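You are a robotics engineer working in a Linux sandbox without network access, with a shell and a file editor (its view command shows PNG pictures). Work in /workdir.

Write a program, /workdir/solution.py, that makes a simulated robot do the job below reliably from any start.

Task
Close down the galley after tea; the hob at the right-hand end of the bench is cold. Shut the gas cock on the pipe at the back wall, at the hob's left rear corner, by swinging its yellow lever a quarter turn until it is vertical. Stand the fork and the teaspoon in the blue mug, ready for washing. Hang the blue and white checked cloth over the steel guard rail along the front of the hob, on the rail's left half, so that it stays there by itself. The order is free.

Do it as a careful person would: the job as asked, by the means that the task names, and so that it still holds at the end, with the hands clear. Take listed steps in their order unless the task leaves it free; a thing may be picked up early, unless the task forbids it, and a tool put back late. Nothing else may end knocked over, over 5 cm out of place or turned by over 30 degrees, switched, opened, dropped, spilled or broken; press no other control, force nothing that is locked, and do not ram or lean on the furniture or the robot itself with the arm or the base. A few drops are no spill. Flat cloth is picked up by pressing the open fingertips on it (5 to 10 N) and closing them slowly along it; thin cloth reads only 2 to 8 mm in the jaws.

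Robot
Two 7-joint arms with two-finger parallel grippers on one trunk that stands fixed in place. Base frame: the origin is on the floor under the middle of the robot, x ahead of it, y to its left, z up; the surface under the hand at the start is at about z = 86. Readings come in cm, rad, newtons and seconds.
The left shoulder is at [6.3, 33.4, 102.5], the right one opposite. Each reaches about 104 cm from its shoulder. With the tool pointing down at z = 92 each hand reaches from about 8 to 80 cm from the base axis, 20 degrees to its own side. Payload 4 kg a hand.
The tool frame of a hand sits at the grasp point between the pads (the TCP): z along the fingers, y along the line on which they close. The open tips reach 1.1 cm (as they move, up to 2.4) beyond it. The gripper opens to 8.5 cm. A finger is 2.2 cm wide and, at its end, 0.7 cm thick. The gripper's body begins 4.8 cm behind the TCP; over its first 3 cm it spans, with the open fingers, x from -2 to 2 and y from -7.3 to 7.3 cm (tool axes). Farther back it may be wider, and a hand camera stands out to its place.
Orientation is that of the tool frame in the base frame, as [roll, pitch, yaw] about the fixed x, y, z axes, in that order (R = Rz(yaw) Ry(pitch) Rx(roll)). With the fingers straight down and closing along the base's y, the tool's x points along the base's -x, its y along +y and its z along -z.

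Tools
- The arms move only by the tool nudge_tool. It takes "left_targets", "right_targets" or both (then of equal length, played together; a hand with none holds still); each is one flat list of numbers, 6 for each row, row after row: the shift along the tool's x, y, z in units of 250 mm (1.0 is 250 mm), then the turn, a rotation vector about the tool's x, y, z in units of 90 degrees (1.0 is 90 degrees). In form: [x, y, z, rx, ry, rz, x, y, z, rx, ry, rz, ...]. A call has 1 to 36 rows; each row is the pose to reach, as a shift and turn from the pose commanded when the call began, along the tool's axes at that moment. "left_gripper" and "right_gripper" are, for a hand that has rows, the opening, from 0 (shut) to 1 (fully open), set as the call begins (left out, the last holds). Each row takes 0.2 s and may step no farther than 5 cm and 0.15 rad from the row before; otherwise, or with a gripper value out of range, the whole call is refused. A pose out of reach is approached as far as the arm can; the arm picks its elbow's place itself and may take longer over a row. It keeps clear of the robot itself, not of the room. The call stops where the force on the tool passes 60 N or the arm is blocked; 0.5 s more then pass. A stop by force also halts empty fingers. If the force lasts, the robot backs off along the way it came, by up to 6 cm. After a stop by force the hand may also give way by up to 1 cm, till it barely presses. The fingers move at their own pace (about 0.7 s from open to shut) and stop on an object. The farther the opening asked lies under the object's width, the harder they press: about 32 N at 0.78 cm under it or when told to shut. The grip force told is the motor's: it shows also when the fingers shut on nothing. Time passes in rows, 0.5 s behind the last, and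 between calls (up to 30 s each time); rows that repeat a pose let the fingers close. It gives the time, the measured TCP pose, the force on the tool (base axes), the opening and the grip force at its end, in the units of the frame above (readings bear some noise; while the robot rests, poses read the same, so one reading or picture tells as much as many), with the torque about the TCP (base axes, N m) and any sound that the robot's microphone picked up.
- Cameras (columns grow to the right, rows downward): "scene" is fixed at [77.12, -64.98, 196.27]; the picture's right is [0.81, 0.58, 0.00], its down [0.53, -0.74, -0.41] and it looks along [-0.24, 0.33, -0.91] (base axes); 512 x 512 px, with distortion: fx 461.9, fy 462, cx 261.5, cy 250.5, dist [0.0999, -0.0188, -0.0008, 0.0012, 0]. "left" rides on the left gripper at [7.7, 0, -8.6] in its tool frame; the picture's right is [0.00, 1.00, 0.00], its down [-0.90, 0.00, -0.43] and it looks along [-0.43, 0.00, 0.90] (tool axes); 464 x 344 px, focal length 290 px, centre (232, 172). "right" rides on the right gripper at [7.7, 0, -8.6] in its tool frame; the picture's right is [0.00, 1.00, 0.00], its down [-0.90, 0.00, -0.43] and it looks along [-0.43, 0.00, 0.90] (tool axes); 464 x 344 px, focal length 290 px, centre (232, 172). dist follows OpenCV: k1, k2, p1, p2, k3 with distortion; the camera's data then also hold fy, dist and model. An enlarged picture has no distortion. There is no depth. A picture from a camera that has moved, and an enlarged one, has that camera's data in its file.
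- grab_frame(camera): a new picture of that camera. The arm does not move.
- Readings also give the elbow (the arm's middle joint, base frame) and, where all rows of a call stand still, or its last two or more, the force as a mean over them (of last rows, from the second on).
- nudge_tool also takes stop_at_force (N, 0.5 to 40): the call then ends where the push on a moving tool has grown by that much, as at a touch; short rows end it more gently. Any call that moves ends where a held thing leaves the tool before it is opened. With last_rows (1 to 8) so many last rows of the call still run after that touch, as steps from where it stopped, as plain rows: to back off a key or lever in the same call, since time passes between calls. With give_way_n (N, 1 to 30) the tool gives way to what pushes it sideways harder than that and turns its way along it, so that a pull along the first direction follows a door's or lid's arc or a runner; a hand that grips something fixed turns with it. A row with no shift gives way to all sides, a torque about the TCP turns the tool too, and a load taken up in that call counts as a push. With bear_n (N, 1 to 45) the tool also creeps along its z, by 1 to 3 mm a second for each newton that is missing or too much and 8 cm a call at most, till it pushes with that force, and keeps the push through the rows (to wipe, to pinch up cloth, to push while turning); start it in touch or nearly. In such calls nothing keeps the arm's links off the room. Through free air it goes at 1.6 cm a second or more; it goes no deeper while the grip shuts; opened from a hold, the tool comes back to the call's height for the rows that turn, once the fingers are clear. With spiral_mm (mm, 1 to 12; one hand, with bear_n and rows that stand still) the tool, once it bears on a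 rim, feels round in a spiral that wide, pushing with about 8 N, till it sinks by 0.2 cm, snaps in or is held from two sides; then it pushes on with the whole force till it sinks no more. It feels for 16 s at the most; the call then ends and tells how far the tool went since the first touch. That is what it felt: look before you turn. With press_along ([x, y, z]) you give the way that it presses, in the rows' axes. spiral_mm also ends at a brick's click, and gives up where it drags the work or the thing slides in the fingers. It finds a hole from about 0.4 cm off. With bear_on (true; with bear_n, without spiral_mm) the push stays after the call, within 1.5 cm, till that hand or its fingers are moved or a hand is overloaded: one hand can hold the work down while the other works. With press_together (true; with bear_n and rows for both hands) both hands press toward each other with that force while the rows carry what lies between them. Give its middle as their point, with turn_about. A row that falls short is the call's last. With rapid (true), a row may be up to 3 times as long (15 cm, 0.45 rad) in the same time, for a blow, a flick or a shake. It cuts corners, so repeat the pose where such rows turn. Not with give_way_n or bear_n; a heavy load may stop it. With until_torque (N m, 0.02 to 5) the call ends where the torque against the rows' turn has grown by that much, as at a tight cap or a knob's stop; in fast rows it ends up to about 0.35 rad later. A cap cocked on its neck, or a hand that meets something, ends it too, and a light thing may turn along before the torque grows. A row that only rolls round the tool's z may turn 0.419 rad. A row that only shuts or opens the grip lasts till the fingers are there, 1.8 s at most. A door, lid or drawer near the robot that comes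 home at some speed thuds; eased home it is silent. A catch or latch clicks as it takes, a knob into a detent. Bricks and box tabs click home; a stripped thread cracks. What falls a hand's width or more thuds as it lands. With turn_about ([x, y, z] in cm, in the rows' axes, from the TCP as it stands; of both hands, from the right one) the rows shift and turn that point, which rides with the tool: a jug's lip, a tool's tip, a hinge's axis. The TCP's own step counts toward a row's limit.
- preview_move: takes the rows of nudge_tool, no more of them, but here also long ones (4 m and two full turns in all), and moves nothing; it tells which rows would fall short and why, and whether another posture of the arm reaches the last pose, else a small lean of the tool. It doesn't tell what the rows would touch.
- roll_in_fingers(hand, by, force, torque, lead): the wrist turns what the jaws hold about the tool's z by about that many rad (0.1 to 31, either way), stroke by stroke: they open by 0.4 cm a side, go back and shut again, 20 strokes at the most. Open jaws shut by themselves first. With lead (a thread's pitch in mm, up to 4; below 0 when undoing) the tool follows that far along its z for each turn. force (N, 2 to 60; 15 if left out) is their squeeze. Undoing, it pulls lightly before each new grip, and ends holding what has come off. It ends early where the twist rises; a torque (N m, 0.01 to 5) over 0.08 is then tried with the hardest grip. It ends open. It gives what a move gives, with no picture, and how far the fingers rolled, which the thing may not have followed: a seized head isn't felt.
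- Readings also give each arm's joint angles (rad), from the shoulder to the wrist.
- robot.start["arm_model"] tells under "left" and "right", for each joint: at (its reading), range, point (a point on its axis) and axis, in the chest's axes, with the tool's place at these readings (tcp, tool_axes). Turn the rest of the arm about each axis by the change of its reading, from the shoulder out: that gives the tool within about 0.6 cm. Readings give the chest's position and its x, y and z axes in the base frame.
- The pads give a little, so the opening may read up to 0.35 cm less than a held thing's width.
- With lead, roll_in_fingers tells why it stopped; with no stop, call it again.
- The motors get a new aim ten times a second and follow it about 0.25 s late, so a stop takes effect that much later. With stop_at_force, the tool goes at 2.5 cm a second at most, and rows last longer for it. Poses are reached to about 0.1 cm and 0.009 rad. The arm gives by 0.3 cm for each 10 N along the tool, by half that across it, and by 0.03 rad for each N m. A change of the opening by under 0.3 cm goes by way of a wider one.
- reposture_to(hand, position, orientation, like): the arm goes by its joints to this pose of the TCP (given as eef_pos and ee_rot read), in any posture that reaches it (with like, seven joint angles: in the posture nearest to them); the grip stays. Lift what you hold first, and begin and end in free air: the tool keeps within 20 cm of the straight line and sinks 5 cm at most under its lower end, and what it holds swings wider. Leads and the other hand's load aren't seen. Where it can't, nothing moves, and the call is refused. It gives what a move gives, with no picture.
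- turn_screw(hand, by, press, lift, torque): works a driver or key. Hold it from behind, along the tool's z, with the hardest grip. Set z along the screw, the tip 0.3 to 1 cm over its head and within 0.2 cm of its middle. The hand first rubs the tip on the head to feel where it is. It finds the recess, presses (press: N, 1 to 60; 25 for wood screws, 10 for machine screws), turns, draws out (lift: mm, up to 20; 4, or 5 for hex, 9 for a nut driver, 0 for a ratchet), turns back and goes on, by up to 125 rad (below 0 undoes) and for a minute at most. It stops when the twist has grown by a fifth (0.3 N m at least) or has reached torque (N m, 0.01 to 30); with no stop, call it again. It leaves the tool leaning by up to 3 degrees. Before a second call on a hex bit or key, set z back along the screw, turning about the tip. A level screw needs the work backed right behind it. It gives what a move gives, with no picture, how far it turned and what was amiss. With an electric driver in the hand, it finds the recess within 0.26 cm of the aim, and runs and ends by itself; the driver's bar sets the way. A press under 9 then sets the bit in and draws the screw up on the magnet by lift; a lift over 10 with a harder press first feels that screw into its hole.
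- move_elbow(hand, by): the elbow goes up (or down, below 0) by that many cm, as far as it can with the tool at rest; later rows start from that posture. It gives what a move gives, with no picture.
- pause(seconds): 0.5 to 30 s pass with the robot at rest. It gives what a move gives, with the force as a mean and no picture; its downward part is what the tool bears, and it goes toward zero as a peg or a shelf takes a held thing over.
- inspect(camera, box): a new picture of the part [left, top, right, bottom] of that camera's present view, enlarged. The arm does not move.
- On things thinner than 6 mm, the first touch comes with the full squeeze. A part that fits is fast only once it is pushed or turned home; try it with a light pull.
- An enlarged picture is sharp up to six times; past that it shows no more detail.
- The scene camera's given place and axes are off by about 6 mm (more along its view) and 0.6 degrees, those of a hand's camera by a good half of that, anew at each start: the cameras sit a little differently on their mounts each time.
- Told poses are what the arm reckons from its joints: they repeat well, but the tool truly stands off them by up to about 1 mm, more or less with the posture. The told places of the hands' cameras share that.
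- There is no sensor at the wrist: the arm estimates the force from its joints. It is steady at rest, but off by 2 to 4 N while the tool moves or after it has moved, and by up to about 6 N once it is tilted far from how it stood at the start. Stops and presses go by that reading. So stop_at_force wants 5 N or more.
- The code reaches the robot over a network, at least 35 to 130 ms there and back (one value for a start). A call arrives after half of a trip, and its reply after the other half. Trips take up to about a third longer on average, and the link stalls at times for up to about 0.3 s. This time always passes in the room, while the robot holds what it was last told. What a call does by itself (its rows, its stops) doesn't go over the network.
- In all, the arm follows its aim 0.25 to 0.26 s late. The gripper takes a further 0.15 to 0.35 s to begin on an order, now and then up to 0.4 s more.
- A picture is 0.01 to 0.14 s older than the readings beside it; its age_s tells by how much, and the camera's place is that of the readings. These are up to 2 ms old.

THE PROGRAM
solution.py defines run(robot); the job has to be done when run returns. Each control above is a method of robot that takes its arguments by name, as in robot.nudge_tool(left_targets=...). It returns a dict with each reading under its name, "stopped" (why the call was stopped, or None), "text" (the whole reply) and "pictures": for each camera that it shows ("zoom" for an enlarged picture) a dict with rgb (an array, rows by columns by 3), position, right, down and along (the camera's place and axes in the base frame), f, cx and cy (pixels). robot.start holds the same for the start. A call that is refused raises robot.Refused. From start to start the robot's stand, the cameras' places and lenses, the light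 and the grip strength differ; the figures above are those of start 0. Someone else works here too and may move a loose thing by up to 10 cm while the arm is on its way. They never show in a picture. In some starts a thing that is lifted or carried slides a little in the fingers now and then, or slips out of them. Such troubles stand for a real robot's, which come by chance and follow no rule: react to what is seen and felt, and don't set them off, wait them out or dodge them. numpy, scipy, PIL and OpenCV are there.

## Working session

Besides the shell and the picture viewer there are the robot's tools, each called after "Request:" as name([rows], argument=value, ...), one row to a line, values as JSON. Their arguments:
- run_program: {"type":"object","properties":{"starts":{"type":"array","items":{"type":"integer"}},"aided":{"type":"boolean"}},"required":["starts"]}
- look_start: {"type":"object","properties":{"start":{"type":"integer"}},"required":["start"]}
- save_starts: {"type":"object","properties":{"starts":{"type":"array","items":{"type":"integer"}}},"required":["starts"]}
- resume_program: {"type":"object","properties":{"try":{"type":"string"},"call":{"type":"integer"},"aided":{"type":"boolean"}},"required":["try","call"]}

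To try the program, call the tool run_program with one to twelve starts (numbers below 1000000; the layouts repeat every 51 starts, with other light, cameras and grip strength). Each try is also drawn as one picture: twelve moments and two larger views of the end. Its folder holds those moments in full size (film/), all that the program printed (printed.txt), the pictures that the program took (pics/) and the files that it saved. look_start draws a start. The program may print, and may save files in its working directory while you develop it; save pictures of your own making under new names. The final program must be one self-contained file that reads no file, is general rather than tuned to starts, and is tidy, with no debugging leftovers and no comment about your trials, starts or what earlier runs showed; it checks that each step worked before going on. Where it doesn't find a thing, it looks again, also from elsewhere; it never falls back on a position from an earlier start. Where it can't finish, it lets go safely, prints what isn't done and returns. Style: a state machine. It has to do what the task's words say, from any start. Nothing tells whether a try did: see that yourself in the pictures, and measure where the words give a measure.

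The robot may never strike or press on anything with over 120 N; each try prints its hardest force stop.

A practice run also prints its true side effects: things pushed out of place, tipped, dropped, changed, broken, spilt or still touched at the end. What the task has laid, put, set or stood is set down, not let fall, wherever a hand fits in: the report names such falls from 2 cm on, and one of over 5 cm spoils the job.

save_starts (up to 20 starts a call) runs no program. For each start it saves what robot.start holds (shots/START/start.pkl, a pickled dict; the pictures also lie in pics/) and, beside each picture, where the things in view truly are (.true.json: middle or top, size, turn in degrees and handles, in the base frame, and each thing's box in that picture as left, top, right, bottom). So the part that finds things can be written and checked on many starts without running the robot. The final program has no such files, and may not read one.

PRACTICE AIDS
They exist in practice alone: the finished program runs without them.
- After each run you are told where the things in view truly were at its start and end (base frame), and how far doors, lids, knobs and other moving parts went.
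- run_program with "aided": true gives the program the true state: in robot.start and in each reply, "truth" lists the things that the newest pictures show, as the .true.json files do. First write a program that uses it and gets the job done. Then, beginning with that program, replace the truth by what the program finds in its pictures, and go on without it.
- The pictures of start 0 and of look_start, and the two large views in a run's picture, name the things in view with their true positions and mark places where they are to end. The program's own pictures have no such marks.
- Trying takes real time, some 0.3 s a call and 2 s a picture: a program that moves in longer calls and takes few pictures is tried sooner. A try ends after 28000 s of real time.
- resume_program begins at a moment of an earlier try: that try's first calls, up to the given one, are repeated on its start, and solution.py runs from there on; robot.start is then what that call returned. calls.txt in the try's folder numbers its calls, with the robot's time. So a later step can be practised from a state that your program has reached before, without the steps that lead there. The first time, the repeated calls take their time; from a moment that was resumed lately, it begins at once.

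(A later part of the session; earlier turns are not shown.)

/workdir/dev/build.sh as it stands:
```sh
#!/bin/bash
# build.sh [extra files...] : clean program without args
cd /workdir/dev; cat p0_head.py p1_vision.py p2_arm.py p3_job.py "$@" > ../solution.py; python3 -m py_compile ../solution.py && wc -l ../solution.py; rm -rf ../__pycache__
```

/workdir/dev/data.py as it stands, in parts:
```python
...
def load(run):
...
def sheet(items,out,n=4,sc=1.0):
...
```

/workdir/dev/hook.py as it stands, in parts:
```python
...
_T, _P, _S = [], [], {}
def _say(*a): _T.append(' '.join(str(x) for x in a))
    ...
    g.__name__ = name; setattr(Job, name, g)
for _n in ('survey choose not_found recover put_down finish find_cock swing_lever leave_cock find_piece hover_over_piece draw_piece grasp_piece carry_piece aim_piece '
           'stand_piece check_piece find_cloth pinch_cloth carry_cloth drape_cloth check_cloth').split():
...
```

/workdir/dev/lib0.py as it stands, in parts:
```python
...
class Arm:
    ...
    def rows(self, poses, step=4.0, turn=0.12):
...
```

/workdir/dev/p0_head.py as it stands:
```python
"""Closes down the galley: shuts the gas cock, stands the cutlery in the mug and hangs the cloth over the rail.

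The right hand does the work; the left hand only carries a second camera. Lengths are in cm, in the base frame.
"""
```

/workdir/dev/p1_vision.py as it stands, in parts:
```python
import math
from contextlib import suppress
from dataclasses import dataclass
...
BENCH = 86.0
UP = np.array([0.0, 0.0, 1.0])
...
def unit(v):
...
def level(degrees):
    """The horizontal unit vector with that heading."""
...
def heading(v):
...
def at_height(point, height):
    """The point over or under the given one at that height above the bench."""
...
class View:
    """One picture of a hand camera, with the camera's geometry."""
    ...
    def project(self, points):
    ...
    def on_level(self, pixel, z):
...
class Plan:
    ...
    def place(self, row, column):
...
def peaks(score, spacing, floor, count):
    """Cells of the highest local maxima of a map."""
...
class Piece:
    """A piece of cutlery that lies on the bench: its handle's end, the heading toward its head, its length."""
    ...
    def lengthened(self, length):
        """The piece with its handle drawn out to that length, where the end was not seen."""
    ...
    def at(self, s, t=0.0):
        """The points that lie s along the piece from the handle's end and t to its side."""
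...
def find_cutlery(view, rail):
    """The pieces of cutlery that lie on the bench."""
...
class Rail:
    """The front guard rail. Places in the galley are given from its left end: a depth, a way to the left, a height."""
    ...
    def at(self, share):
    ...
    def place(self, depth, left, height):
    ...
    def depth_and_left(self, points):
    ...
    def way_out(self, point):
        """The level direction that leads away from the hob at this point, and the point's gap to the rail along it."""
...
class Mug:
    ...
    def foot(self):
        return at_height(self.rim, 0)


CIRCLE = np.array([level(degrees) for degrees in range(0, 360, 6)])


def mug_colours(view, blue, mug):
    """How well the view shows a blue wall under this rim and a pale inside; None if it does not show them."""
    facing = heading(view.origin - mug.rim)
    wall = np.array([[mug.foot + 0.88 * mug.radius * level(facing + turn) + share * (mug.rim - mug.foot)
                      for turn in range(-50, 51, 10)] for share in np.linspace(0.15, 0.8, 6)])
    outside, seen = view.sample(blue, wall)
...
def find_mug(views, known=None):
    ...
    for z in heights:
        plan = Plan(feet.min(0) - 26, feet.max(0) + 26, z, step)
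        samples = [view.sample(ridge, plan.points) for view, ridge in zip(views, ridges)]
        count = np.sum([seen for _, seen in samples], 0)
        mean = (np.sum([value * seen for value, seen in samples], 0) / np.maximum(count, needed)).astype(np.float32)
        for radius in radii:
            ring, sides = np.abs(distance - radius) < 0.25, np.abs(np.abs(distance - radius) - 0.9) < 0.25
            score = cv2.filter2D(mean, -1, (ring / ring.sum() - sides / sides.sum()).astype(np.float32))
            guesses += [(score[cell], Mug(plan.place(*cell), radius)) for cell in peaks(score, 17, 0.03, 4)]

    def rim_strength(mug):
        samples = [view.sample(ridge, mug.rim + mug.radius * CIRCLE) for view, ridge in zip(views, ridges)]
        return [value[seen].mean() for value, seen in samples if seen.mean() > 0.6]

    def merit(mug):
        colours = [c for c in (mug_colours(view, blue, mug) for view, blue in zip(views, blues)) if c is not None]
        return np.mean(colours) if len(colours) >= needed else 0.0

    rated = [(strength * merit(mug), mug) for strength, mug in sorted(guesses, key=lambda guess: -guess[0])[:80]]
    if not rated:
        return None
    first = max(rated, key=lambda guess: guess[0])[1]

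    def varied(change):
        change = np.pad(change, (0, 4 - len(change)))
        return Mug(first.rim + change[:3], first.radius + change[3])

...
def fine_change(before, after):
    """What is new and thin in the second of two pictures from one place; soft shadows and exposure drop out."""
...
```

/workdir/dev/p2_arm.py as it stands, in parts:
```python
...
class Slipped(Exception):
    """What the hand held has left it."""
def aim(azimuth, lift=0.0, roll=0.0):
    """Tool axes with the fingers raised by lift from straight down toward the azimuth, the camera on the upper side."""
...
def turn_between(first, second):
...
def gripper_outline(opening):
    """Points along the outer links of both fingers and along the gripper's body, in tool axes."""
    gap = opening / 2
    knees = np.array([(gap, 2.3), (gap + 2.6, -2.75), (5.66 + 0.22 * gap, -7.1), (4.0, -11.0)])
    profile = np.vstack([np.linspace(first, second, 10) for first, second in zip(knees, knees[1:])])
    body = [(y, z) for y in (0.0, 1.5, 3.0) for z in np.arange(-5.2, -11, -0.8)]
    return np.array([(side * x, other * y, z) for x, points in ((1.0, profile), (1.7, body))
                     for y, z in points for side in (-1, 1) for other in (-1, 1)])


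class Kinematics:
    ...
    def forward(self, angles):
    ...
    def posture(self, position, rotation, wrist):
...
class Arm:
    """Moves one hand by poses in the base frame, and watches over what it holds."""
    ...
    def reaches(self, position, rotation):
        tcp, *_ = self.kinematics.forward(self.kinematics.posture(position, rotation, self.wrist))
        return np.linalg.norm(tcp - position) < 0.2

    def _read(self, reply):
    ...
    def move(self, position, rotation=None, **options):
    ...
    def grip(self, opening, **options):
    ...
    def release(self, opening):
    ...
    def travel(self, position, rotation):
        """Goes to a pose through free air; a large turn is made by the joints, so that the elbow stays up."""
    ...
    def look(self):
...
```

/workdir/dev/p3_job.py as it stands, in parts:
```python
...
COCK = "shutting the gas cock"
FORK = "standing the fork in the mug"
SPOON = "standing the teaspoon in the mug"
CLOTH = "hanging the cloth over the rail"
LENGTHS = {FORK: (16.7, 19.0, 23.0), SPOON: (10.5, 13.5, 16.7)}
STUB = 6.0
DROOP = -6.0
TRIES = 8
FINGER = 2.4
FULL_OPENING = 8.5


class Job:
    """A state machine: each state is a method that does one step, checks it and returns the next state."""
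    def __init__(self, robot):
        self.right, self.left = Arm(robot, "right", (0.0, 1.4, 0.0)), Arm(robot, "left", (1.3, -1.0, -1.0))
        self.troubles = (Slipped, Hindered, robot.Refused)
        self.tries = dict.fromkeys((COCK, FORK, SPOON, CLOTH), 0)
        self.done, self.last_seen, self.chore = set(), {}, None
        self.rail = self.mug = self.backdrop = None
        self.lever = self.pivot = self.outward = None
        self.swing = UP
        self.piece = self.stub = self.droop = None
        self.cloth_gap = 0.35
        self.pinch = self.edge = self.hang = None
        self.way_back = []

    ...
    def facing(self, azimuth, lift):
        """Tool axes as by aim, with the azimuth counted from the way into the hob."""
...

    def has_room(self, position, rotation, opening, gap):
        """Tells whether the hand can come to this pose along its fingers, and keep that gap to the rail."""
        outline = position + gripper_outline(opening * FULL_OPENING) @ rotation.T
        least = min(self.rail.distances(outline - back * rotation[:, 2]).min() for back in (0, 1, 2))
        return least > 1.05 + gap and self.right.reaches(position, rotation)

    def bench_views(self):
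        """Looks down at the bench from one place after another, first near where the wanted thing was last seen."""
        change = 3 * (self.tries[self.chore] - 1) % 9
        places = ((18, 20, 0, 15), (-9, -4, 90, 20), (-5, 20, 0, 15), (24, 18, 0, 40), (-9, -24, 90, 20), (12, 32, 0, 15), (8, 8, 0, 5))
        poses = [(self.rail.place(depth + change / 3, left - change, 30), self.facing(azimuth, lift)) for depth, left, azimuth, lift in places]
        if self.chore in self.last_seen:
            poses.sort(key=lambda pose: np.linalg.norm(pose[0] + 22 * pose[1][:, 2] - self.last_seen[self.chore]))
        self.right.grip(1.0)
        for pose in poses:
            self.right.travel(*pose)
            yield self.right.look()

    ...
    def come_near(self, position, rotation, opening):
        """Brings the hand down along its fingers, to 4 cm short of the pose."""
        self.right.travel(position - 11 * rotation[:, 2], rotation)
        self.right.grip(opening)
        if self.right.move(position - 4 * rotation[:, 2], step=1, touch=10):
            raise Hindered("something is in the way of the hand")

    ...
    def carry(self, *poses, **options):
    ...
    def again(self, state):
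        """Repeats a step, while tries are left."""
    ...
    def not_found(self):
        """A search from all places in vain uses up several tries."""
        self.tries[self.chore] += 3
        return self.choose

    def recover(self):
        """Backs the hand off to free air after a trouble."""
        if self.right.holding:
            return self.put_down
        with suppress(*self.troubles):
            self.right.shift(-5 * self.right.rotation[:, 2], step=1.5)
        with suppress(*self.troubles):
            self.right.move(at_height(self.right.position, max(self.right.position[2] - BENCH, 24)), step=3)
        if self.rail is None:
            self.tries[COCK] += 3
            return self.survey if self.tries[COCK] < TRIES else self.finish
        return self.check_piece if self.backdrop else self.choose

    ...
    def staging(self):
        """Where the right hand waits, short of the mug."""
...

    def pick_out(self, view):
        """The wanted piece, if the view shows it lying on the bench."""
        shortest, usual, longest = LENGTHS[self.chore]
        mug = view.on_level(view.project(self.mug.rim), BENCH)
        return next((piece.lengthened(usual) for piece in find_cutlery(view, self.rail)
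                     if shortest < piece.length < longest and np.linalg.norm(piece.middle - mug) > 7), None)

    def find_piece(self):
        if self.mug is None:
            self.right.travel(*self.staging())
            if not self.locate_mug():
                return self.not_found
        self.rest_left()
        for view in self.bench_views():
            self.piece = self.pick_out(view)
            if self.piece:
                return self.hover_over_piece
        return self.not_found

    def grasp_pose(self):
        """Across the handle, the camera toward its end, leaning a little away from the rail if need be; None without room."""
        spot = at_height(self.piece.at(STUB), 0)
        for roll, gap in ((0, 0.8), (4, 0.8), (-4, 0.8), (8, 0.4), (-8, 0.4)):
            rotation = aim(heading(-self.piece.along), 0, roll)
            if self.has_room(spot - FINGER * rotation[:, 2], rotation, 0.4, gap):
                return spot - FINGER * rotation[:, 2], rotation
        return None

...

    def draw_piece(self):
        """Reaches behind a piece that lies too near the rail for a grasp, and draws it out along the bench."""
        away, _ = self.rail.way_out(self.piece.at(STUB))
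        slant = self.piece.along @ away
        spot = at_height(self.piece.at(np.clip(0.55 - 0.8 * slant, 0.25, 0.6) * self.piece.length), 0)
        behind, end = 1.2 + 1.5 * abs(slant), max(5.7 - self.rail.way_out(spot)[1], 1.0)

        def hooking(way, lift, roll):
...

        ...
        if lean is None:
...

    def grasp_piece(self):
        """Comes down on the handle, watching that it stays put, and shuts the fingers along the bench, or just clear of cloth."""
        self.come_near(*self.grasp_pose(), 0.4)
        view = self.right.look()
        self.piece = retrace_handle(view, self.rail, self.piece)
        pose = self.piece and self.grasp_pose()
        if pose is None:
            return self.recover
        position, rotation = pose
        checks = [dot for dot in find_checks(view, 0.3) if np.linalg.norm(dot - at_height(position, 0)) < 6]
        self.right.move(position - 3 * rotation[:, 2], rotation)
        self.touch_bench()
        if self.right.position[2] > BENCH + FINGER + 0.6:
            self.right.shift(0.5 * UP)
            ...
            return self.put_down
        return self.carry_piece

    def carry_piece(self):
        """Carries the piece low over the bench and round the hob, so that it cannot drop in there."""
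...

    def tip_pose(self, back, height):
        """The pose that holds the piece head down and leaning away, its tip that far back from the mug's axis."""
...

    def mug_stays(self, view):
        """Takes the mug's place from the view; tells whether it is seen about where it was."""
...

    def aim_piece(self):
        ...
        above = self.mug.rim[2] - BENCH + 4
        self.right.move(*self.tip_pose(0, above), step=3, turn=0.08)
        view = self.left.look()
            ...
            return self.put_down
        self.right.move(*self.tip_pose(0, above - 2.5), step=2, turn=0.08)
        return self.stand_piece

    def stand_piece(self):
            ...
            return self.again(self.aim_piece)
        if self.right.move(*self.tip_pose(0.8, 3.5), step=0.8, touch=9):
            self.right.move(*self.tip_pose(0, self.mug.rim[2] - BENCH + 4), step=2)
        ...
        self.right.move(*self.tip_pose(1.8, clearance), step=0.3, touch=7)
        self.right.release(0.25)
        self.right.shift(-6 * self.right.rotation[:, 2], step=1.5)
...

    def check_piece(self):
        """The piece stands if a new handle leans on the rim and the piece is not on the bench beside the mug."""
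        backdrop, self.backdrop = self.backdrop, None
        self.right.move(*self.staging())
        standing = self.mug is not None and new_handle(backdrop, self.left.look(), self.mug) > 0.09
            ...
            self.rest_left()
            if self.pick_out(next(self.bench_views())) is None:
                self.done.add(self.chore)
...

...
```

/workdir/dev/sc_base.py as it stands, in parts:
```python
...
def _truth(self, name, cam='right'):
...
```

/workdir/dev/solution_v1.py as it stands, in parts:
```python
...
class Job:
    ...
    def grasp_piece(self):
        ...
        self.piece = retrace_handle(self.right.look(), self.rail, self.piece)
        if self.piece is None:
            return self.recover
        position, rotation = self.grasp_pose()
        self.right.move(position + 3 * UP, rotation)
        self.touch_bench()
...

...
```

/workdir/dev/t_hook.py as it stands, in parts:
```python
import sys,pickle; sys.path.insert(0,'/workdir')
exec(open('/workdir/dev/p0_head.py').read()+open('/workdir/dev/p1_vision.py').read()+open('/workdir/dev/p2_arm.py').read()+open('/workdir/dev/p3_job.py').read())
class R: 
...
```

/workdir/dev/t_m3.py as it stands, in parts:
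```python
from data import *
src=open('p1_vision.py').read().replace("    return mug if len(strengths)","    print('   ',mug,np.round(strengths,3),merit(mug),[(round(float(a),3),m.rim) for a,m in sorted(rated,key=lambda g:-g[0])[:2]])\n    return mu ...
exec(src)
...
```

View /workdir/dev/s1.png

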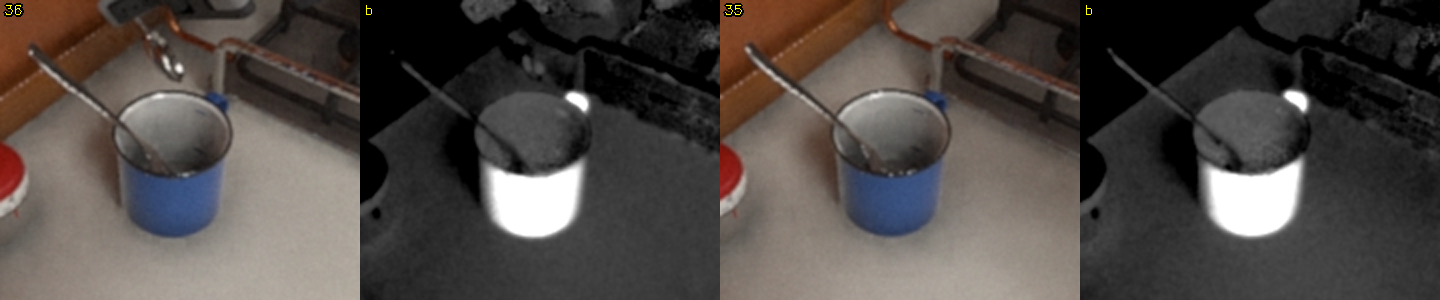

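```bash
cd /workdir/dev; python3 - <<'E'
def edit(path,pairs):
    s=open(path).read()
    for a,b in pairs:
        assert s.count(a)==1,(a,s.count(a))
        s=s.replace(a,b)
    open(path,'w').write(s)
def between(path,a,b):
    s=open(path).read(); return s[s.index(a):s.index(b)]
edit('p1_vision.py',[
("import math\n","import itertools\nimport math\n"),
("peaks(score, 17, 0.03, 4)]","peaks(score, 17, 0.03, 40)]"),
("key=lambda guess: -guess[0])[:80]]","key=lambda guess: -guess[0])[:400]]"),
("""        return at_height(self.rim, 0)

""","""        return at_height(self.rim, 0)

    def distances(self, points, lean):
        \"\"\"From each point to the mug, or to the handles that jut out of it in the given direction.\"\"\"
        def to_column(top, radius):
            offsets = points - top
            return np.hypot(np.maximum(np.linalg.norm(offsets[..., :2], axis=-1) - radius, 0), np.maximum(offsets[..., 2], 0))

        return np.minimum(to_column(self.rim, self.radius), to_column(self.rim + 6.5 * lean + 7 * UP, 2.5))

"""),
])
edit('p2_arm.py',[
('"""Points along the outer links of both fingers and along the gripper\'s body, in tool axes."""','"""Points along the outer links of both fingers, the gripper\'s body and the camera, in tool axes."""'),
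("""    return np.array([(side * x, other * y, z) for x, points in ((1.0, profile), (1.7, body))
                     for y, z in points for side in (-1, 1) for other in (-1, 1)])
""","""    camera = [(x, y, -8.0) for x in (4.0, 6.5, 9.0) for y in (-3.0, 0.0, 3.0)]
    return np.array(camera + [(side * x, other * y, z) for x, points in ((1.0, profile), (1.7, body))
                              for y, z in points for side in (-1, 1) for other in (-1, 1)])
"""),
("""        tcp, *_ = self.kinematics.forward(self.kinematics.posture(position, rotation, self.wrist))
        return np.linalg.norm(tcp - position) < 0.2
""","""        \"\"\"Tells whether the arm reaches the pose with a little to spare.\"\"\"
        position = position + unit(position - self.kinematics.points[1])
        tcp, tool, *_ = self.kinematics.forward(self.kinematics.posture(position, rotation, self.wrist))
        return np.linalg.norm(tcp - position) < 0.2 and np.linalg.norm(turn_between(tool, rotation)) < 0.01
"""),
])
P='p3_job.py'
edit(P,[
("TRIES = 8","TRIES = 12"),
("LENGTHS = {FORK: (16.7, 19.0, 23.0), SPOON: (10.5, 13.5, 16.7)}","LENGTHS = {FORK: (16.7, 19.0, 23.0), SPOON: (12.0, 13.5, 16.7)}"),
("FULL_OPENING = 8.5\n","FULL_OPENING = 8.5\nLEAN = 35\n"),
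("        self.piece = self.stub = self.droop = None\n","        self.piece = self.hold = self.stub = self.droop = None\n"),
(between(P,"    def has_room","    def bench_views"),'''    def has_room(self, position, rotation, opening, gap):
        """Tells whether the hand can come to this pose along its fingers, and keep that gap to the rail and the mug."""
        outline = position + gripper_outline(opening * FULL_OPENING) @ rotation.T
        swept = outline - np.arange(12)[:, None, None] * rotation[:, 2]
        least = self.rail.distances(swept).min() - 1.05
        if self.mug:
            least = min(least, self.mug.distances(swept, level(heading(self.rail.inward) + LEAN)).min() - 0.3)
        return least > gap and all(self.right.reaches(position - back * rotation[:, 2], rotation) for back in (0, 17))

'''),
("""        self.right.travel(position - 11 * rotation[:, 2], rotation)
        self.right.grip(opening)
""","""        self.right.travel(position - 17 * rotation[:, 2], rotation)
        self.right.move(position - 11 * rotation[:, 2], step=1.5, grip=opening)
"""),
("""several tries.\"\"\"
        self.tries[self.chore] += 3""","""several tries.\"\"\"
        self.tries[self.chore] += 4"""),
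("            self.tries[COCK] += 3\n","            self.tries[COCK] += 4\n"),
(between(P,"    def pick_out","    def find_piece"),'''    def pick_out(self, view):
        """The wanted piece, if the view shows it lying on the bench; a handle's end may be lost against the bench's front edge."""
        shortest, usual, longest = LENGTHS[self.chore]
        mug = view.on_level(view.project(self.mug.rim), BENCH)
        for piece in find_cutlery(view, self.rail):
            lost = 2.0 if self.rail.depth_and_left(piece.end)[0] < -9 else 0.0
            if shortest - lost < piece.length < longest and np.linalg.norm(piece.middle - mug) > 6:
                return piece.lengthened(usual)
        return None

'''),
(between(P,"    def grasp_pose","    def draw_piece"),'''    def grasp_pose(self, hold):
        """The pose for a hold: that far from the handle's end, the camera turned so far from the head, with a lift and a roll."""
        stub, turn, lift, roll = hold
        rotation = aim(self.piece.degrees + turn, lift, roll)
        return at_height(self.piece.at(stub), 0) - rotation @ (-1.1 * bool(lift), 0, FINGER), rotation

    def choose_hold(self):
        """A hold fit for standing the piece; far back on the bench, failing that, any hold that the hand has room and reach for."""
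        holds = [(*STANDING_HOLD, roll) for roll in (0, 4, -4, 8, -8)]
        if self.rail.depth_and_left(self.piece.middle)[0] > 24:
            holds += [(stub, turn, lift, roll) for lift, stub, turn, roll in
                      itertools.product((0, 12, 24, 36), (STUB, 8, 4, 2), (180, 0), (0, 8, -8))]
        return next((hold for hold in holds if self.has_room(*self.grasp_pose(hold), 0.4, 0.4 if abs(hold[3]) > 4 else 0.8)), None)

    def hover_pose(self):
        """Over the piece and clear of the rail's line of sight, or slanting toward it where that is out of reach."""
        spot = self.piece.at(STUB)
        away, gap = self.rail.way_out(spot)
        pose = at_height(spot + max(7 - gap, 0) * away, 22), aim(self.piece.degrees + 180)
        if self.right.reaches(*pose):
            return pose
        rotation = self.facing(15, 35)
        return at_height(self.piece.middle, 0) + 4 * rotation[:, 0] - 25 * rotation[:, 2], rotation

    def hover_over_piece(self):
        """Looks again from above, until the piece lies where it was expected."""
        for _ in range(4):
            self.last_seen[self.chore] = self.piece.middle
            self.right.travel(*self.hover_pose())
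            expected, self.piece = self.piece, self.pick_out(self.right.look()) or self.piece
            if np.linalg.norm(self.piece.end - expected.end) < 2 and self.piece.along @ expected.along > 0.99:
                self.hold = self.choose_hold()
                return self.grasp_piece if self.hold else self.draw_piece
        return self.choose

'''),
("STUB = 6.0\n","STUB = 6.0\nSTANDING_HOLD = (STUB, 180, 0)\n"),
("""        self.come_near(*self.grasp_pose(), 0.4)
""","""        self.come_near(*self.grasp_pose(self.hold), 0.4)
"""),
("""        pose = self.piece and self.grasp_pose()
        if pose is None:
            return self.recover
        position, rotation = pose
""","""        if self.piece is None:
            return self.recover
        position, rotation = self.grasp_pose(self.hold)
"""),
("if self.right.position[2] > BENCH + FINGER + 0.6:","if self.right.position[2] > position[2] + 0.6:"),
("""        return self.carry_piece

""","""        return self.carry_piece if self.hold[:3] == STANDING_HOLD else self.fetch_piece

    def fetch_piece(self):
        \"\"\"Takes a piece that is held awkwardly to the open bench, to be grasped anew there.\"\"\"
        rotation = self.right.rotation
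        self.last_seen[self.chore] = middle = self.rail.place(22, 16, 0)
        spot = middle + self.piece.at(self.hold[0]) - self.piece.middle
        self.carry((self.right.position - 7 * rotation[:, 2], rotation), (at_height(spot, 11), rotation), (at_height(spot, 5), rotation), step=2)
        self.way_back = []
        return self.put_down

"""),
(between(P,"    def tip_pose","    def mug_stays"),'''    def tip_pose(self, height):
        """The pose that holds the piece head down and leaning away, its tip at that height, a little short of the mug's axis."""
        reach, pivot = self.piece.length - self.stub, math.radians(self.droop - DROOP)
        tip = np.array([-reach * math.cos(pivot), 0, 2.0 + reach * math.sin(pivot)])
        rotation = self.facing(LEAN, float(np.clip(54 - self.droop, 30, 58)))
        return self.mug.foot - 1.6 * unit(rotation[:, 2] * (1, 1, 0)) + height * UP - rotation @ tip, rotation

'''),
("self.right.move(*self.tip_pose(0, above), step=3","self.right.move(*self.tip_pose(above), step=3"),
("self.right.move(*self.tip_pose(0, above - 2.5), step=2","self.right.move(*self.tip_pose(above - 2.5), step=2"),
(between(P,"        if self.right.move(*self.tip_pose(0.8, 3.5)","        self.right.release(0.25)"),'''        if self.right.move(*self.tip_pose(3.5), step=0.8, touch=9):
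            self.right.move(*self.tip_pose(self.mug.rim[2] - BENCH + 4), step=2)
            return self.again(self.aim_piece)
        self.right.move(*self.tip_pose(max(0.8 * (9.7 - self.piece.length + self.stub), 0.7)), step=0.3, touch=7)
'''),
("""        \"\"\"The piece stands if a new handle leans on the rim and the piece is not on the bench beside the mug.\"\"\"
        backdrop, self.backdrop = self.backdrop, None
""","""        \"\"\"The piece stands if a new handle leans on the rim and it is not on the bench, which is searched wider after a slip.\"\"\"
        backdrop, self.backdrop = self.backdrop, None
        looks = 3 if self.right.opening < 0.1 else 1
"""),
("            if self.pick_out(next(self.bench_views())) is None:","            if not any(map(self.pick_out, itertools.islice(self.bench_views(), looks))):"),
])
edit('hook.py',[("draw_piece grasp_piece","draw_piece fetch_piece grasp_piece")])
E
cat sc2.py sc2a.py; python3 t_m3.py | cut -c1-120; cat t_mug2.py | head -30
```

```text
# drop the held thing once at a chosen moment, without telling the job
_send0 = Arm._send
def _send1(self, rows, grip=None, **o):
    job = _S['job']
    if self.side == 'right' and self.holding and _S['drops'] and _S['drops'][0][0] == job.chore:
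        chore, test = _S['drops'][0]
        for k, (p, r) in enumerate(rows):
            if test(job, p):
                _S['drops'].pop(0)
                if k: _send0(self, rows[:k], grip, **o)
                _say('INJECT DROP at', self.position); self.holding = False
                _send0(self, [(self.position, self.rotation)] * 2, 0.3); _send0(self, [(self.position, self.rotation)] * 3, 0.0)
                self.holding = True; rows = rows[k:]; break
    return _send0(self, rows, grip, **o)
Arm._send = _send1
_S['drops'] = []
def _dl(job, p): return job.rail.depth_and_left(p)
def _FIRST(self):
    self.left.travel(np.array([45, 28, BENCH + 32]), aim(0, 20))
    self.done = {COCK, FORK, CLOTH}
    _S['drops'] = [(SPOON, lambda j, p: p[2] > BENCH + 9), (SPOON, lambda j, p: _dl(j, p)[0] > -3), (SPOON, lambda j, p: _dl(j, p)[0] > 4), (SPOON, lambda j, p: _dl(j, p)[0] > 12)]
    self.right.travel(*self.staging()); self.last_seen[SPOON] = self.rail.place(-7, -8, 0)
    return self.choose
35
    Mug(rim=array([ 84.55, -20.41,  93.18]), radius=np.float64(4.47)) [0.22] 0.9848484848484849 [(0.121, array([ 84.64, 
36
    Mug(rim=array([ 84.45, -20.31,  93.18]), radius=np.float64(4.47)) [0.22] 1.0 [(0.107, array([ 84.47, -20.4 ,  93.18]
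37
    Mug(rim=array([ 84.37, -20.26,  93.18]), radius=np.float64(4.47)) [0.22] 1.0 [(0.117, array([ 84.36, -20.33,  93.18]
38
    Mug(rim=array([ 84.46, -20.25,  93.18]), radius=np.float64(4.47)) [0.24] 0.9848484848484849 [(0.119, array([ 84.44, 
39
    Mug(rim=array([ 84.52, -20.29,  93.18]), radius=np.float64(4.47)) [0.25] 0.9696969696969697 [(0.117, array([ 84.45, 
from data import *
import sys
src=open('p1_vision.py').read().replace('''    return mug if len(strengths) >= needed and np.mean(strengths) > 0.2 and merit(mug) > 0.55 else None''','''    return mug, np.array(strengths), merit(mug)''')
exec(src)
P=load('../runs/017_start24'); V=lambda i:View(P[i][2],P[i][3])
print(find_mug([V(10)],Mug(np.array([84.3,-24.2,93.5]),4.42)))
for ii in ((11,12),(11,12,13),(12,13,14),(16,17),(16,17,18)): print(ii,find_mug([V(i) for i in ii]))
P=load('../runs/011_start0'); L=[i for i,p in enumerate(P) if p[1]=='left']; print(L)
print(find_mug([V(i) for i in L[:2]]))
for i in L[2:8]: print(find_mug([V(i)],Mug(np.array([84.3,-24.2,93.5]),4.42)))
# sharpness and noise of all saved start pictures
```

```bash
cd /workdir/dev; cat > t_hold.py <<'E'
from data import *
import time,sys
from multiprocessing import Pool
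exec(open('p1_vision.py').read()+open('p2_arm.py').read()+open('p3_job.py').read())
dy=int(sys.argv[1])
class R: start=pickle.load(open('../shots/0/start.pkl','rb')); Refused=KeyError
J=Job(R); J.rail=Rail(np.array([38.1,-36.4+dy,94]),np.array([38.1,-84+dy,94])); J.mug=Mug(np.array([84,-24+dy,93.6]),4.4)
def f(a):
    x,y,d=a; L=14
    J.piece=p=Piece(at_height(np.array([x,y+dy,0])-level(d)*L/2,.8),d,L)
    pts=p.at(np.linspace(0,L,15))
    if np.linalg.norm(pts[:,:2]-J.mug.rim[:2],axis=1).min()<4.8 or pts[:,1].min()<-35.5+dy: return ' ',0
    t=time.time(); h=J.choose_hold(); hov=J.right.reaches(*J.hover_pose())
    return ('x' if h is None else '.' if h[:3]==STANDING_HOLD else str(h[2]//12)) if hov else 'H', time.time()-t
xs=range(56,93,4); ys=range(-8,-33,-4); ds=range(0,360,45)
with Pool(8) as p: out=p.map(f,[(x,y,d) for x in xs for y in ys for d in ds])
print('   ',*['%-8d'%y for y in ys]); it=iter(out)
for x in xs: print(x,'',*[''.join(next(it)[0] for d in ds) for y in ys])
print(max(o[1] for o in out), J.right.kinematics.limits)
E
nproc; OMP_NUM_THREADS=1 python3 t_hold.py 0;  OMP_NUM_THREADS=1 python3 t_hold.py 10 | head -12
```

```text
2
    -8       -12      -16      -20      -24      -28      -32     
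56  ........ ........ ........ ........ ........ ........ x   x   
60  ........ ........ ........ ........ ........ ........ x   x   
64  ........ ........ ........ ........ ........ ........ x   x   
68  ....00.. ....0... ........ ........ ........ ........ x   x   
72  00.0110. 00..11.. 0...10.. 0...10.. 0...1... 0...1... x   x   
76  11111111 11111111 101 111   01  11   001 110   .0  0. x   x   
80  11322232 11322131 12  22    2   x               x   2 x   x   
84  22x322x3 22x222x2 2x 33x 2                            x   x   
88  22xx33xx 2xxx3xx3 3  xx  3    x   x           x   x   x   x   
92  3xxx3xxx 3xxx3xxx x xxx xx   xx  xx  xxx xxx  xx  xx  x   x   
6.64806342124939 [[-3.05  3.05]
 [-2.2   2.2 ]
 [-3.05  3.05]
 [ 0.03  2.53]
 [-3.05  3.05]
 [-2.04  2.04]
 [-3.05  3.05]]
    -8       -12      -16      -20      -24      -28      -32     
56  ........ ........ ........ ........ ........ ........ x   x   
60  ........ ........ ........ ........ ........ ........ x   x   
64  .0..01.. .....0.. ........ ........ ........ ........ x   x   
68  0100111. 00..11.. ....00.. ....00.. ........ ........ x   x   
72  11121111 11111111 00011110 00..11.. 00..11.. 0...10.. x   x   
76  11232223 11221122 111 112   11  11   111 110   01  10 x   x   
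80  223x223x 11332233 12  22    2   x               x   2 x   x   
84  22xx33xx 22xx22xx 2x 33x 3                            x   x   
88  33xx33xx 2xxx3xxx 3  xx  x    x   x           x   x   x   x   
92  3xxxxxxx 3xxxxxxx x xxx xx   xx  xx  xxx xxx  xx  xx  x   x   
6.824005603790283 [[-3.05  3.05]
```

```bash
cd /workdir/dev; cat > sc5.py <<'E'
# drop the held piece on the way from staging to the mug, without telling the job
_send0 = Arm._send
def _send1(self, rows, grip=None, **o):
    job = _S['job']
    if self.side == 'right' and self.holding and _S['state'] == 'aim_piece' and _S['drops'].get(job.chore) and np.linalg.norm(rows[-1][0] - self.position) > 20 and rows[-1][0][0] > 70:
        f = _S['drops'][job.chore].pop(0); k = max(1, int(round(f * len(rows))))
        _send0(self, rows[:k], grip, **o)
        _say('INJECT DROP', job.chore, round(f, 2), 'at', self.position); self.holding = False
        _send0(self, (rows[k:] + rows[-1:] * 4)[:4], 0.3); _send0(self, [(self.position, self.rotation)] * 3, 0.0)
        raise Slipped('injected')
    return _send0(self, rows, grip, **o)
Arm._send = _send1
_hv = Job.hover_over_piece
def _hv1(self):
    r = _hv(self); t = _truth(self, 'fork' if self.chore == FORK else 'teaspoon')
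    _say('RES hold', self.hold, 'true', t and (t['centre'], t['yaw'], t['tilt'])); return r
_hv1.__name__ = 'hover_over_piece'; Job.hover_over_piece = _hv1
def _FIRST(self):
    rng = np.random.default_rng(self.seed)
    self.left.travel(np.array([45, 28, BENCH + 32]), aim(0, 20))
    self.done = {COCK, CLOTH}
    _S['drops'] = {FORK: [rng.uniform(.3, .5), rng.uniform(.5, .7), 1.0], SPOON: [rng.uniform(.3, .5), rng.uniform(.5, .7), rng.uniform(.7, .85), 1.0]}
    self.right.travel(*self.staging()); self.last_seen[SPOON] = self.rail.place(-7, -8, 0)
    return self.choose
E
./build.sh hook.py sc_base.py sc5.py
```

```text
1434 ../solution.py
```

Request:
run_program(starts=[30,31,34], aided=true)

```text
start 30: the program ran to its end; ended at 655 s after 381 calls; force stops 0; side effects: fork was dropped, not set down; spoon was dropped, not set down; picture: runs/024_start30/film.png
truly, at the start (base frame, cm): gas cock middle [94.4, -44.7, 105.0], turned to 90.0 degrees (shut 0.0, open 90.0); fork middle [63.0, -20.0, 87.1], turned -90.0 degrees; mug blue top [84.0, -24.0, 86.4], turned -90.0 degrees; teaspoon middle [31.0, -45.0, 86.7], turned -90.0 degrees; dish cloth middle [40.0, -17.9, 86.2], its own corners [[28.4, -5.9, 86.3], [28.2, -29.6, 86.1], [51.9, -29.3, 86.1], [51.9, -7.0, 86.1]], 97% lying open; cereal bowl middle [62.0, 3.5, 89.4], turned -90.0 degrees; kitchen scale tare button middle [54.4, 21.5, 87.9], slid to -0.0 (shut 0.0, open 0.2)
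truly, at the end (base frame, cm): gas cock middle [94.4, -44.7, 105.0], turned to 90.0 degrees (shut 0.0, open 90.0); fork middle [87.0, -22.3, 93.7], turned -150.0 degrees; mug blue top [84.2, -24.0, 86.4], turned -89.0 degrees; teaspoon middle [85.0, -22.9, 91.8], turned -138.0 degrees; dish cloth middle [40.0, -17.9, 86.2], its own corners [[28.4, -5.9, 86.3], [28.2, -29.6, 86.1], [51.9, -29.4, 86.1], [51.9, -7.0, 86.1]], 98% lying open; kitchen scale tare button middle [54.4, 21.5, 87.9], slid to -0.0 (shut 0.0, open 0.2); cereal bowl middle [62.0, 3.5, 89.4], turned -90.0 degrees; kitchen scale middle [63.0, 27.0, 86.9], turned -90.0 degrees; lid middle [94.0, 16.5, 107.0], turned -90.0 degrees; flask cup middle [94.0, 7.0, 109.2], turned -90.0 degrees; funnel middle [81.5, 7.0, 92.2], turned -90.0 degrees; spray bottle trigger middle [91.7, -0.6, 108.5], turned to -0.0 degrees (shut 0.0, open 20.0); measuring jug middle [43.0, 38.5, 93.2], turned -90.0 degrees; plastic cup middle [80.0, 38.5, 91.0], turned -90.0 degrees; water bottle middle [94.0, 16.5, 96.6], turned -90.0 degrees; vacuum flask middle [94.0, 7.0, 98.6], turned -90.0 degrees
truly, parts that move: gas cock turns from 0 (shut) to 90 (open) degrees: 90 at the start, 90 to 90 on the way, 90 at the end; kitchen scale tare button slides from 0 (shut) to 2 (open) mm: -0 at the start, -0 to -0 on the way, -0 at the end; dial turns from 0 (shut) to 355 (open) degrees: 0 at the start, 0 to 0 on the way, 0 at the end; spray bottle trigger turns from 0 (shut) to 20 (open) degrees: -0 at the start, -0 to -0 on the way, -0 at the end; water pump switch turns from 0 (shut) to 40 (open) degrees: 40 at the start, 40 to 40 on the way, 40 at the end; galley light switch turns from 0 (shut) to 40 (open) degrees: 0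 at the start, 0 to 0 on the way, 0 at the end
Trouble while standing the fork in the mug: injected
Trouble while standing the fork in the mug: injected
Trouble while standing the fork in the mug: injected
Trouble while standing the teaspoon in the mug: injected
Trouble while standing the teaspoon in the mug: injected
Trouble while standing the teaspoon in the mug: injected
Trouble while standing the teaspoon in the mug: injected
Done: shutting the gas cock
Done: standing the fork in the mug
Done: standing the teaspoon in the mug
Done: hanging the cloth over the rail

start 31: the program ran to its end; ended at 153 s after 77 calls; force stops 0; side effects: none; picture: runs/024_start31/film.png
truly, at the start (base frame, cm): gas cock middle [94.4, -34.8, 105.0], turned to 90.0 degrees (shut 0.0, open 90.0); fork middle [63.0, -10.0, 87.1], turned -90.0 degrees; mug blue top [84.0, -14.0, 86.4], turned -90.0 degrees; teaspoon middle [31.0, -35.0, 86.7], turned -90.0 degrees; dish cloth middle [40.0, -7.9, 86.2], its own corners [[28.4, 4.1, 86.3], [28.2, -19.6, 86.1], [51.9, -19.3, 86.1], [51.9, 3.0, 86.1]], 97% lying open; cereal bowl middle [62.0, 13.5, 89.4], turned -90.0 degrees; kitchen scale tare button middle [54.4, 31.5, 87.9], slid to -0.0 (shut 0.0, open 0.2)
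truly, at the end (base frame, cm): gas cock middle [94.4, -34.8, 105.0], turned to 90.0 degrees (shut 0.0, open 90.0); fork middle [78.5, -9.0, 86.9], turned -150.0 degrees; teaspoon middle [85.2, -6.4, 86.7], turned -146.0 degrees; dish cloth middle [40.0, -7.9, 86.2], its own corners [[28.4, 4.1, 86.3], [28.2, -19.6, 86.1], [51.9, -19.3, 86.1], [51.9, 3.0, 86.1]], 97% lying open; kitchen scale tare button middle [54.4, 31.5, 87.9], slid to -0.0 (shut 0.0, open 0.2); cereal bowl middle [62.0, 13.5, 89.4], turned -90.0 degrees; kitchen scale middle [63.0, 37.0, 86.9], turned -90.0 degrees; lid middle [94.0, 26.5, 107.0], turned -90.0 degrees; flask cup middle [94.0, 17.0, 109.2], turned -90.0 degrees; funnel middle [81.5, 17.0, 92.2], turned -90.0 degrees; spray bottle trigger middle [91.7, 9.4, 108.5], turned to -0.0 degrees (shut 0.0, open 20.0); measuring jug middle [43.0, 48.5, 93.2], turned -90.0 degrees; plastic cup middle [80.0, 48.5, 91.0], turned -90.0 degrees; water bottle middle [94.0, 26.5, 96.6], turned -90.0 degrees; vacuum flask middle [94.0, 17.0, 98.6], turned -90.0 degrees; spray bottle middle [93.0, 6.0, 99.5], turned -70.0 degrees
truly, parts that move: gas cock turns from 0 (shut) to 90 (open) degrees: 90 at the start, 90 to 90 on the way, 90 at the end; kitchen scale tare button slides from 0 (shut) to 2 (open) mm: -0 at the start, -0 to -0 on the way, -0 at the end; dial turns from 0 (shut) to 355 (open) degrees: 0 at the start, 0 to 0 on the way, 0 at the end; spray bottle trigger turns from 0 (shut) to 20 (open) degrees: -0 at the start, -0 to -0 on the way, -0 at the end; water pump switch turns from 0 (shut) to 40 (open) degrees: 40 at the start, 40 to 40 on the way, 40 at the end; galley light switch turns from 0 (shut) to 40 (open) degrees: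 0 at the start, 0 to 0 on the way, 0 at the end
Trouble while standing the fork in the mug: injected
Trouble while standing the teaspoon in the mug: injected
Done: shutting the gas cock
Done: standing the fork in the mug
Done: standing the teaspoon in the mug
Done: hanging the cloth over the rail

start 34: the program ran to its end; ended at 342 s after 200 calls; force stops 0; side effects: spoon was dropped, not set down; fork was dropped, not set down; picture: runs/024_start34/film.png
truly, at the start (base frame, cm): gas cock middle [94.4, -34.8, 105.0], turned to 90.0 degrees (shut 0.0, open 90.0); fork middle [63.0, -10.0, 87.1], turned -90.0 degrees; mug blue top [84.0, -14.0, 86.4], turned -90.0 degrees; teaspoon middle [31.0, -35.0, 86.7], turned -90.0 degrees; dish cloth middle [40.0, -7.9, 86.2], its own corners [[28.4, 4.1, 86.3], [28.2, -19.6, 86.1], [51.9, -19.3, 86.1], [51.9, 3.0, 86.1]], 97% lying open; cereal bowl middle [62.0, 13.5, 89.4], turned -90.0 degrees; kitchen scale tare button middle [54.4, 31.5, 87.9], slid to -0.0 (shut 0.0, open 0.2)
truly, at the end (base frame, cm): gas cock middle [94.4, -34.8, 105.0], turned to 90.0 degrees (shut 0.0, open 90.0); fork middle [88.0, -14.2, 93.5], turned 176.0 degrees; mug blue top [84.5, -13.9, 86.4], turned -92.0 degrees; teaspoon middle [82.9, -6.6, 86.7], turned -123.0 degrees; dish cloth middle [40.0, -7.9, 86.2], its own corners [[28.4, 4.1, 86.3], [28.2, -19.6, 86.1], [51.9, -19.3, 86.1], [51.9, 3.0, 86.1]], 97% lying open; water pump switch middle [96.4, -5.3, 121.2], turned to 40.0 degrees (shut 0.0, open 40.0); galley light switch middle [96.4, -14.7, 122.8], turned to 0.0 degrees (shut 0.0, open 40.0); spray bottle trigger middle [91.7, 9.4, 108.5], turned to -0.0 degrees (shut 0.0,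 open 20.0); kitchen scale tare button middle [54.4, 31.5, 87.9], slid to -0.0 (shut 0.0, open 0.2); cereal bowl middle [62.0, 13.5, 89.4], turned -90.0 degrees; kitchen scale middle [63.0, 37.0, 86.9], turned -90.0 degrees; enamel mug middle [84.5, -15.4, 90.0], turned -92.0 degrees; lid middle [94.0, 26.5, 107.0], turned -90.0 degrees; flask cup middle [94.0, 17.0, 109.2], turned -90.0 degrees; spray bottle middle [93.0, 6.0, 99.5], turned -70.0 degrees; funnel middle [81.5, 17.0, 92.2], turned -90.0 degrees
truly, parts that move: gas cock turns from 0 (shut) to 90 (open) degrees: 90 at the start, 90 to 90 on the way, 90 at the end; kitchen scale tare button slides from 0 (shut) to 2 (open) mm: -0 at the start, -0 to -0 on the way, -0 at the end; dial turns from 0 (shut) to 355 (open) degrees: 0 at the start, 0 to 0 on the way, 0 at the end; spray bottle trigger turns from 0 (shut) to 20 (open) degrees: -0 at the start, -0 to -0 on the way, -0 at the end; water pump switch turns from 0 (shut) to 40 (open) degrees: 40 at the start, 40 to 40 on the way, 40 at the end; galley light switch turns from 0 (shut) to 40 (open) degrees: 0 at the start, 0 to 0 on the way, 0 at the end
Trouble while standing the fork in the mug: injected
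Trouble while standing the fork in the mug: injected
Trouble while standing the fork in the mug: injected
Trouble while standing the teaspoon in the mug: injected
Done: shutting the gas cock
Done: standing the fork in the mug
Not done: standing the teaspoon in the mug
Done: hanging the cloth over the rail
```

```bash
cd /workdir; dev/build.sh; for r in runs/024*; do echo == $r; grep "INJECT\|RES\|STATE \(fetch\|draw\|not_f\|put_d\|stand\|check\)\|new_handle\|held_handle\|REFUSED\|None$\|Error" $r/log.txt | sed 's/np.float64//g; s/array//g; s/standing the //; s/ in the mug//; s/ call.*//; s/  */ /g' | cut -c1-110; done
```

```text
1331 ../solution.py
== runs/024_start30
RES hold (6.0, 180, 0, 0) true ([63.0, -20.0, 87.1], -90.0, 0)
INJECT DROP fork 0.41 at [ 66.81 -20.83 106.11]
STATE check_piece t 70.2
 new_handle 0.16739237308502197 0.0s
RES hold None true ([77.7, -20.3, 86.2], -144.0, 175)
STATE draw_piece t 88.0
RES hold (8, 180, 36, -8) true ([76.7, -19.0, 86.2], -147.0, 175)
RES hold None true ([77.1, -19.6, 86.2], -151.0, 175)
STATE draw_piece t 142.7
RES hold (8, 180, 24, -8) true ([76.4, -18.2, 86.2], -157.0, 175)
STATE fetch_piece t 186.0
STATE put_down t 189.4
RES hold (6.0, 180, 0, 0) true ([59.9, -21.1, 86.2], -159.0, 175)
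INJECT DROP fork 0.69 at [ 78.29 -21.63 108.06]
STATE check_piece t 232.2
 new_handle 0.21860462427139282 0.0s
RES hold (6.0, 180, 12, -8) true ([73.3, -19.0, 87.1], -142.0, 0)
STATE fetch_piece t 265.1
STATE put_down t 268.3
RES hold (6.0, 180, 0, 0) true ([59.7, -21.2, 87.1], -144.0, 0)
INJECT DROP fork 1.0 at [ 87.1 -22.08 109.95]
STATE check_piece t 313.6
 new_handle 0.24901209771633148 0.0s
RES hold (6.0, 180, 0, -4) true ([31.0, -45.0, 86.7], -90.0, 0)
INJECT DROP teaspoon 0.33 at [ 66.13 -21.39 104.55]
STATE check_piece t 378.9
 new_handle 0.2765919268131256 0.1s
RES hold (6.0, 180, 24, 0) true ([78.9, -13.1, 86.8], -161.0, 176)
STATE fetch_piece t 414.3
STATE put_down t 418.2
RES hold (6.0, 180, 0, 0) true ([59.6, -20.8, 86.8], -163.0, 176)
INJECT DROP teaspoon 0.69 at [ 75.94 -22.73 104.64]
STATE check_piece t 462.0
 new_handle 0.17320284247398376 0.1s
RES hold (6.0, 180, 24, -8) true ([81.3, -14.2, 86.8], -130.0, 176)
STATE fetch_piece t 497.2
STATE put_down t 501.0
RES hold (6.0, 180, 0, 0) true ([60.2, -21.1, 86.8], -134.0, 176)
INJECT DROP teaspoon 0.75 at [ 75.96 -22.75 104.64]
STATE check_piece t 548.1
 new_handle 0.12875062227249146 0.0s
RES hold (6.0, 180, 12, 0) true ([75.1, -17.5, 86.7], -143.0, 3)
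STATE fetch_piece t 583.9
STATE put_down t 587.5
RES hold (6.0, 180, 0, 0) true ([59.5, -21.2, 86.7], -143.0, 0)
INJECT DROP teaspoon 1.0 at [ 84.92 -23.83 105.17]
STATE check_piece t 635.3
 new_handle 0.23073884844779968 0.1s
== runs/024_start31
RES hold (6.0, 180, 0, 0) true ([63.0, -10.0, 87.1], -90.0, 0)
INJECT DROP fork 0.4 at [ 66.75 -10.7 106.03]
STATE check_piece t 70.9
 new_handle 0.10559075325727463 0.0s
RES hold (6.0, 180, 0, -4) true ([31.0, -35.0, 86.7], -90.0, 0)
INJECT DROP teaspoon 0.49 at [ 69.92 -11.71 104.56]
STATE check_piece t 135.1
 new_handle 0.2279619723558426 0.0s
== runs/024_start34
RES hold (6.0, 180, 0, 0) true ([63.0, -10.0, 87.1], -90.0, 0)
INJECT DROP fork 0.32 at [ 66.17 -10.73 106.08]
STATE check_piece t 73.1
 new_handle 0.2642602026462555 0.0s
RES hold (8, 180, 12, 0) true ([74.1, -8.0, 87.1], -174.0, 0)
STATE fetch_piece t 107.7
STATE put_down t 111.1
RES hold (6.0, 180, 0, 0) true ([60.0, -10.6, 87.1], -175.0, 0)
INJECT DROP fork 0.57 at [ 74.4 -11.15 107.81]
STATE check_piece t 154.7
 new_handle 0.25751325488090515 0.0s
RES hold (8, 180, 24, 0) true ([80.3, -0.6, 87.1], -160.0, 0)
STATE fetch_piece t 189.4
STATE put_down t 193.2
RES hold (6.0, 180, 0, 0) true ([60.4, -10.5, 87.1], -161.0, 0)
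INJECT DROP fork 1.0 at [ 88.4 -12. 110.46]
STATE check_piece t 238.1
 new_handle 0.2627516984939575 0.0s
RES hold (6.0, 180, 0, -4) true ([31.0, -35.0, 86.7], -90.0, 0)
INJECT DROP teaspoon 0.38 at [ 66.42 -11.41 104.48]
STATE check_piece t 302.9
 new_handle 0.22100892663002014 0.0s
RES hold None true ([82.9, -6.6, 86.7], -123.0, 18)
STATE draw_piece t 320.3
STATE not_found t 320.3
RES hold None true ([82.9, -6.6, 86.7], -123.0, 18)
STATE draw_piece t 329.0
STATE not_found t 329.0
RES hold None true ([82.9, -6.6, 86.7], -123.0, 18)
STATE draw_piece t 337.6
STATE not_found t 337.6
```

```bash
cd /workdir/dev
python3 - <<'E'
from data import *
exec(open('p1_vision.py').read())
items=[]
for run,n in (('024_start34',0),('024_start31',0),('024_start31',1)):
    P=load('../runs/'+run); k=[i for i,e in enumerate(P) if e[0]=='check_piece' and e[1]=='left'][n]
    a,b=View(P[k-1][2],P[k-1][3]),View(P[k][2],P[k][3])
    items+=[(f'{run} {k}',P[k][2]['rgb']),('chg',fine_change(a,b)*800)]+[(f'{i}',P[i][2]['rgb']) for i in (k+1,k+2)]
sheet(items,'s1.png',n=4,sc=0.85)
E
```

```text
(no output)
```

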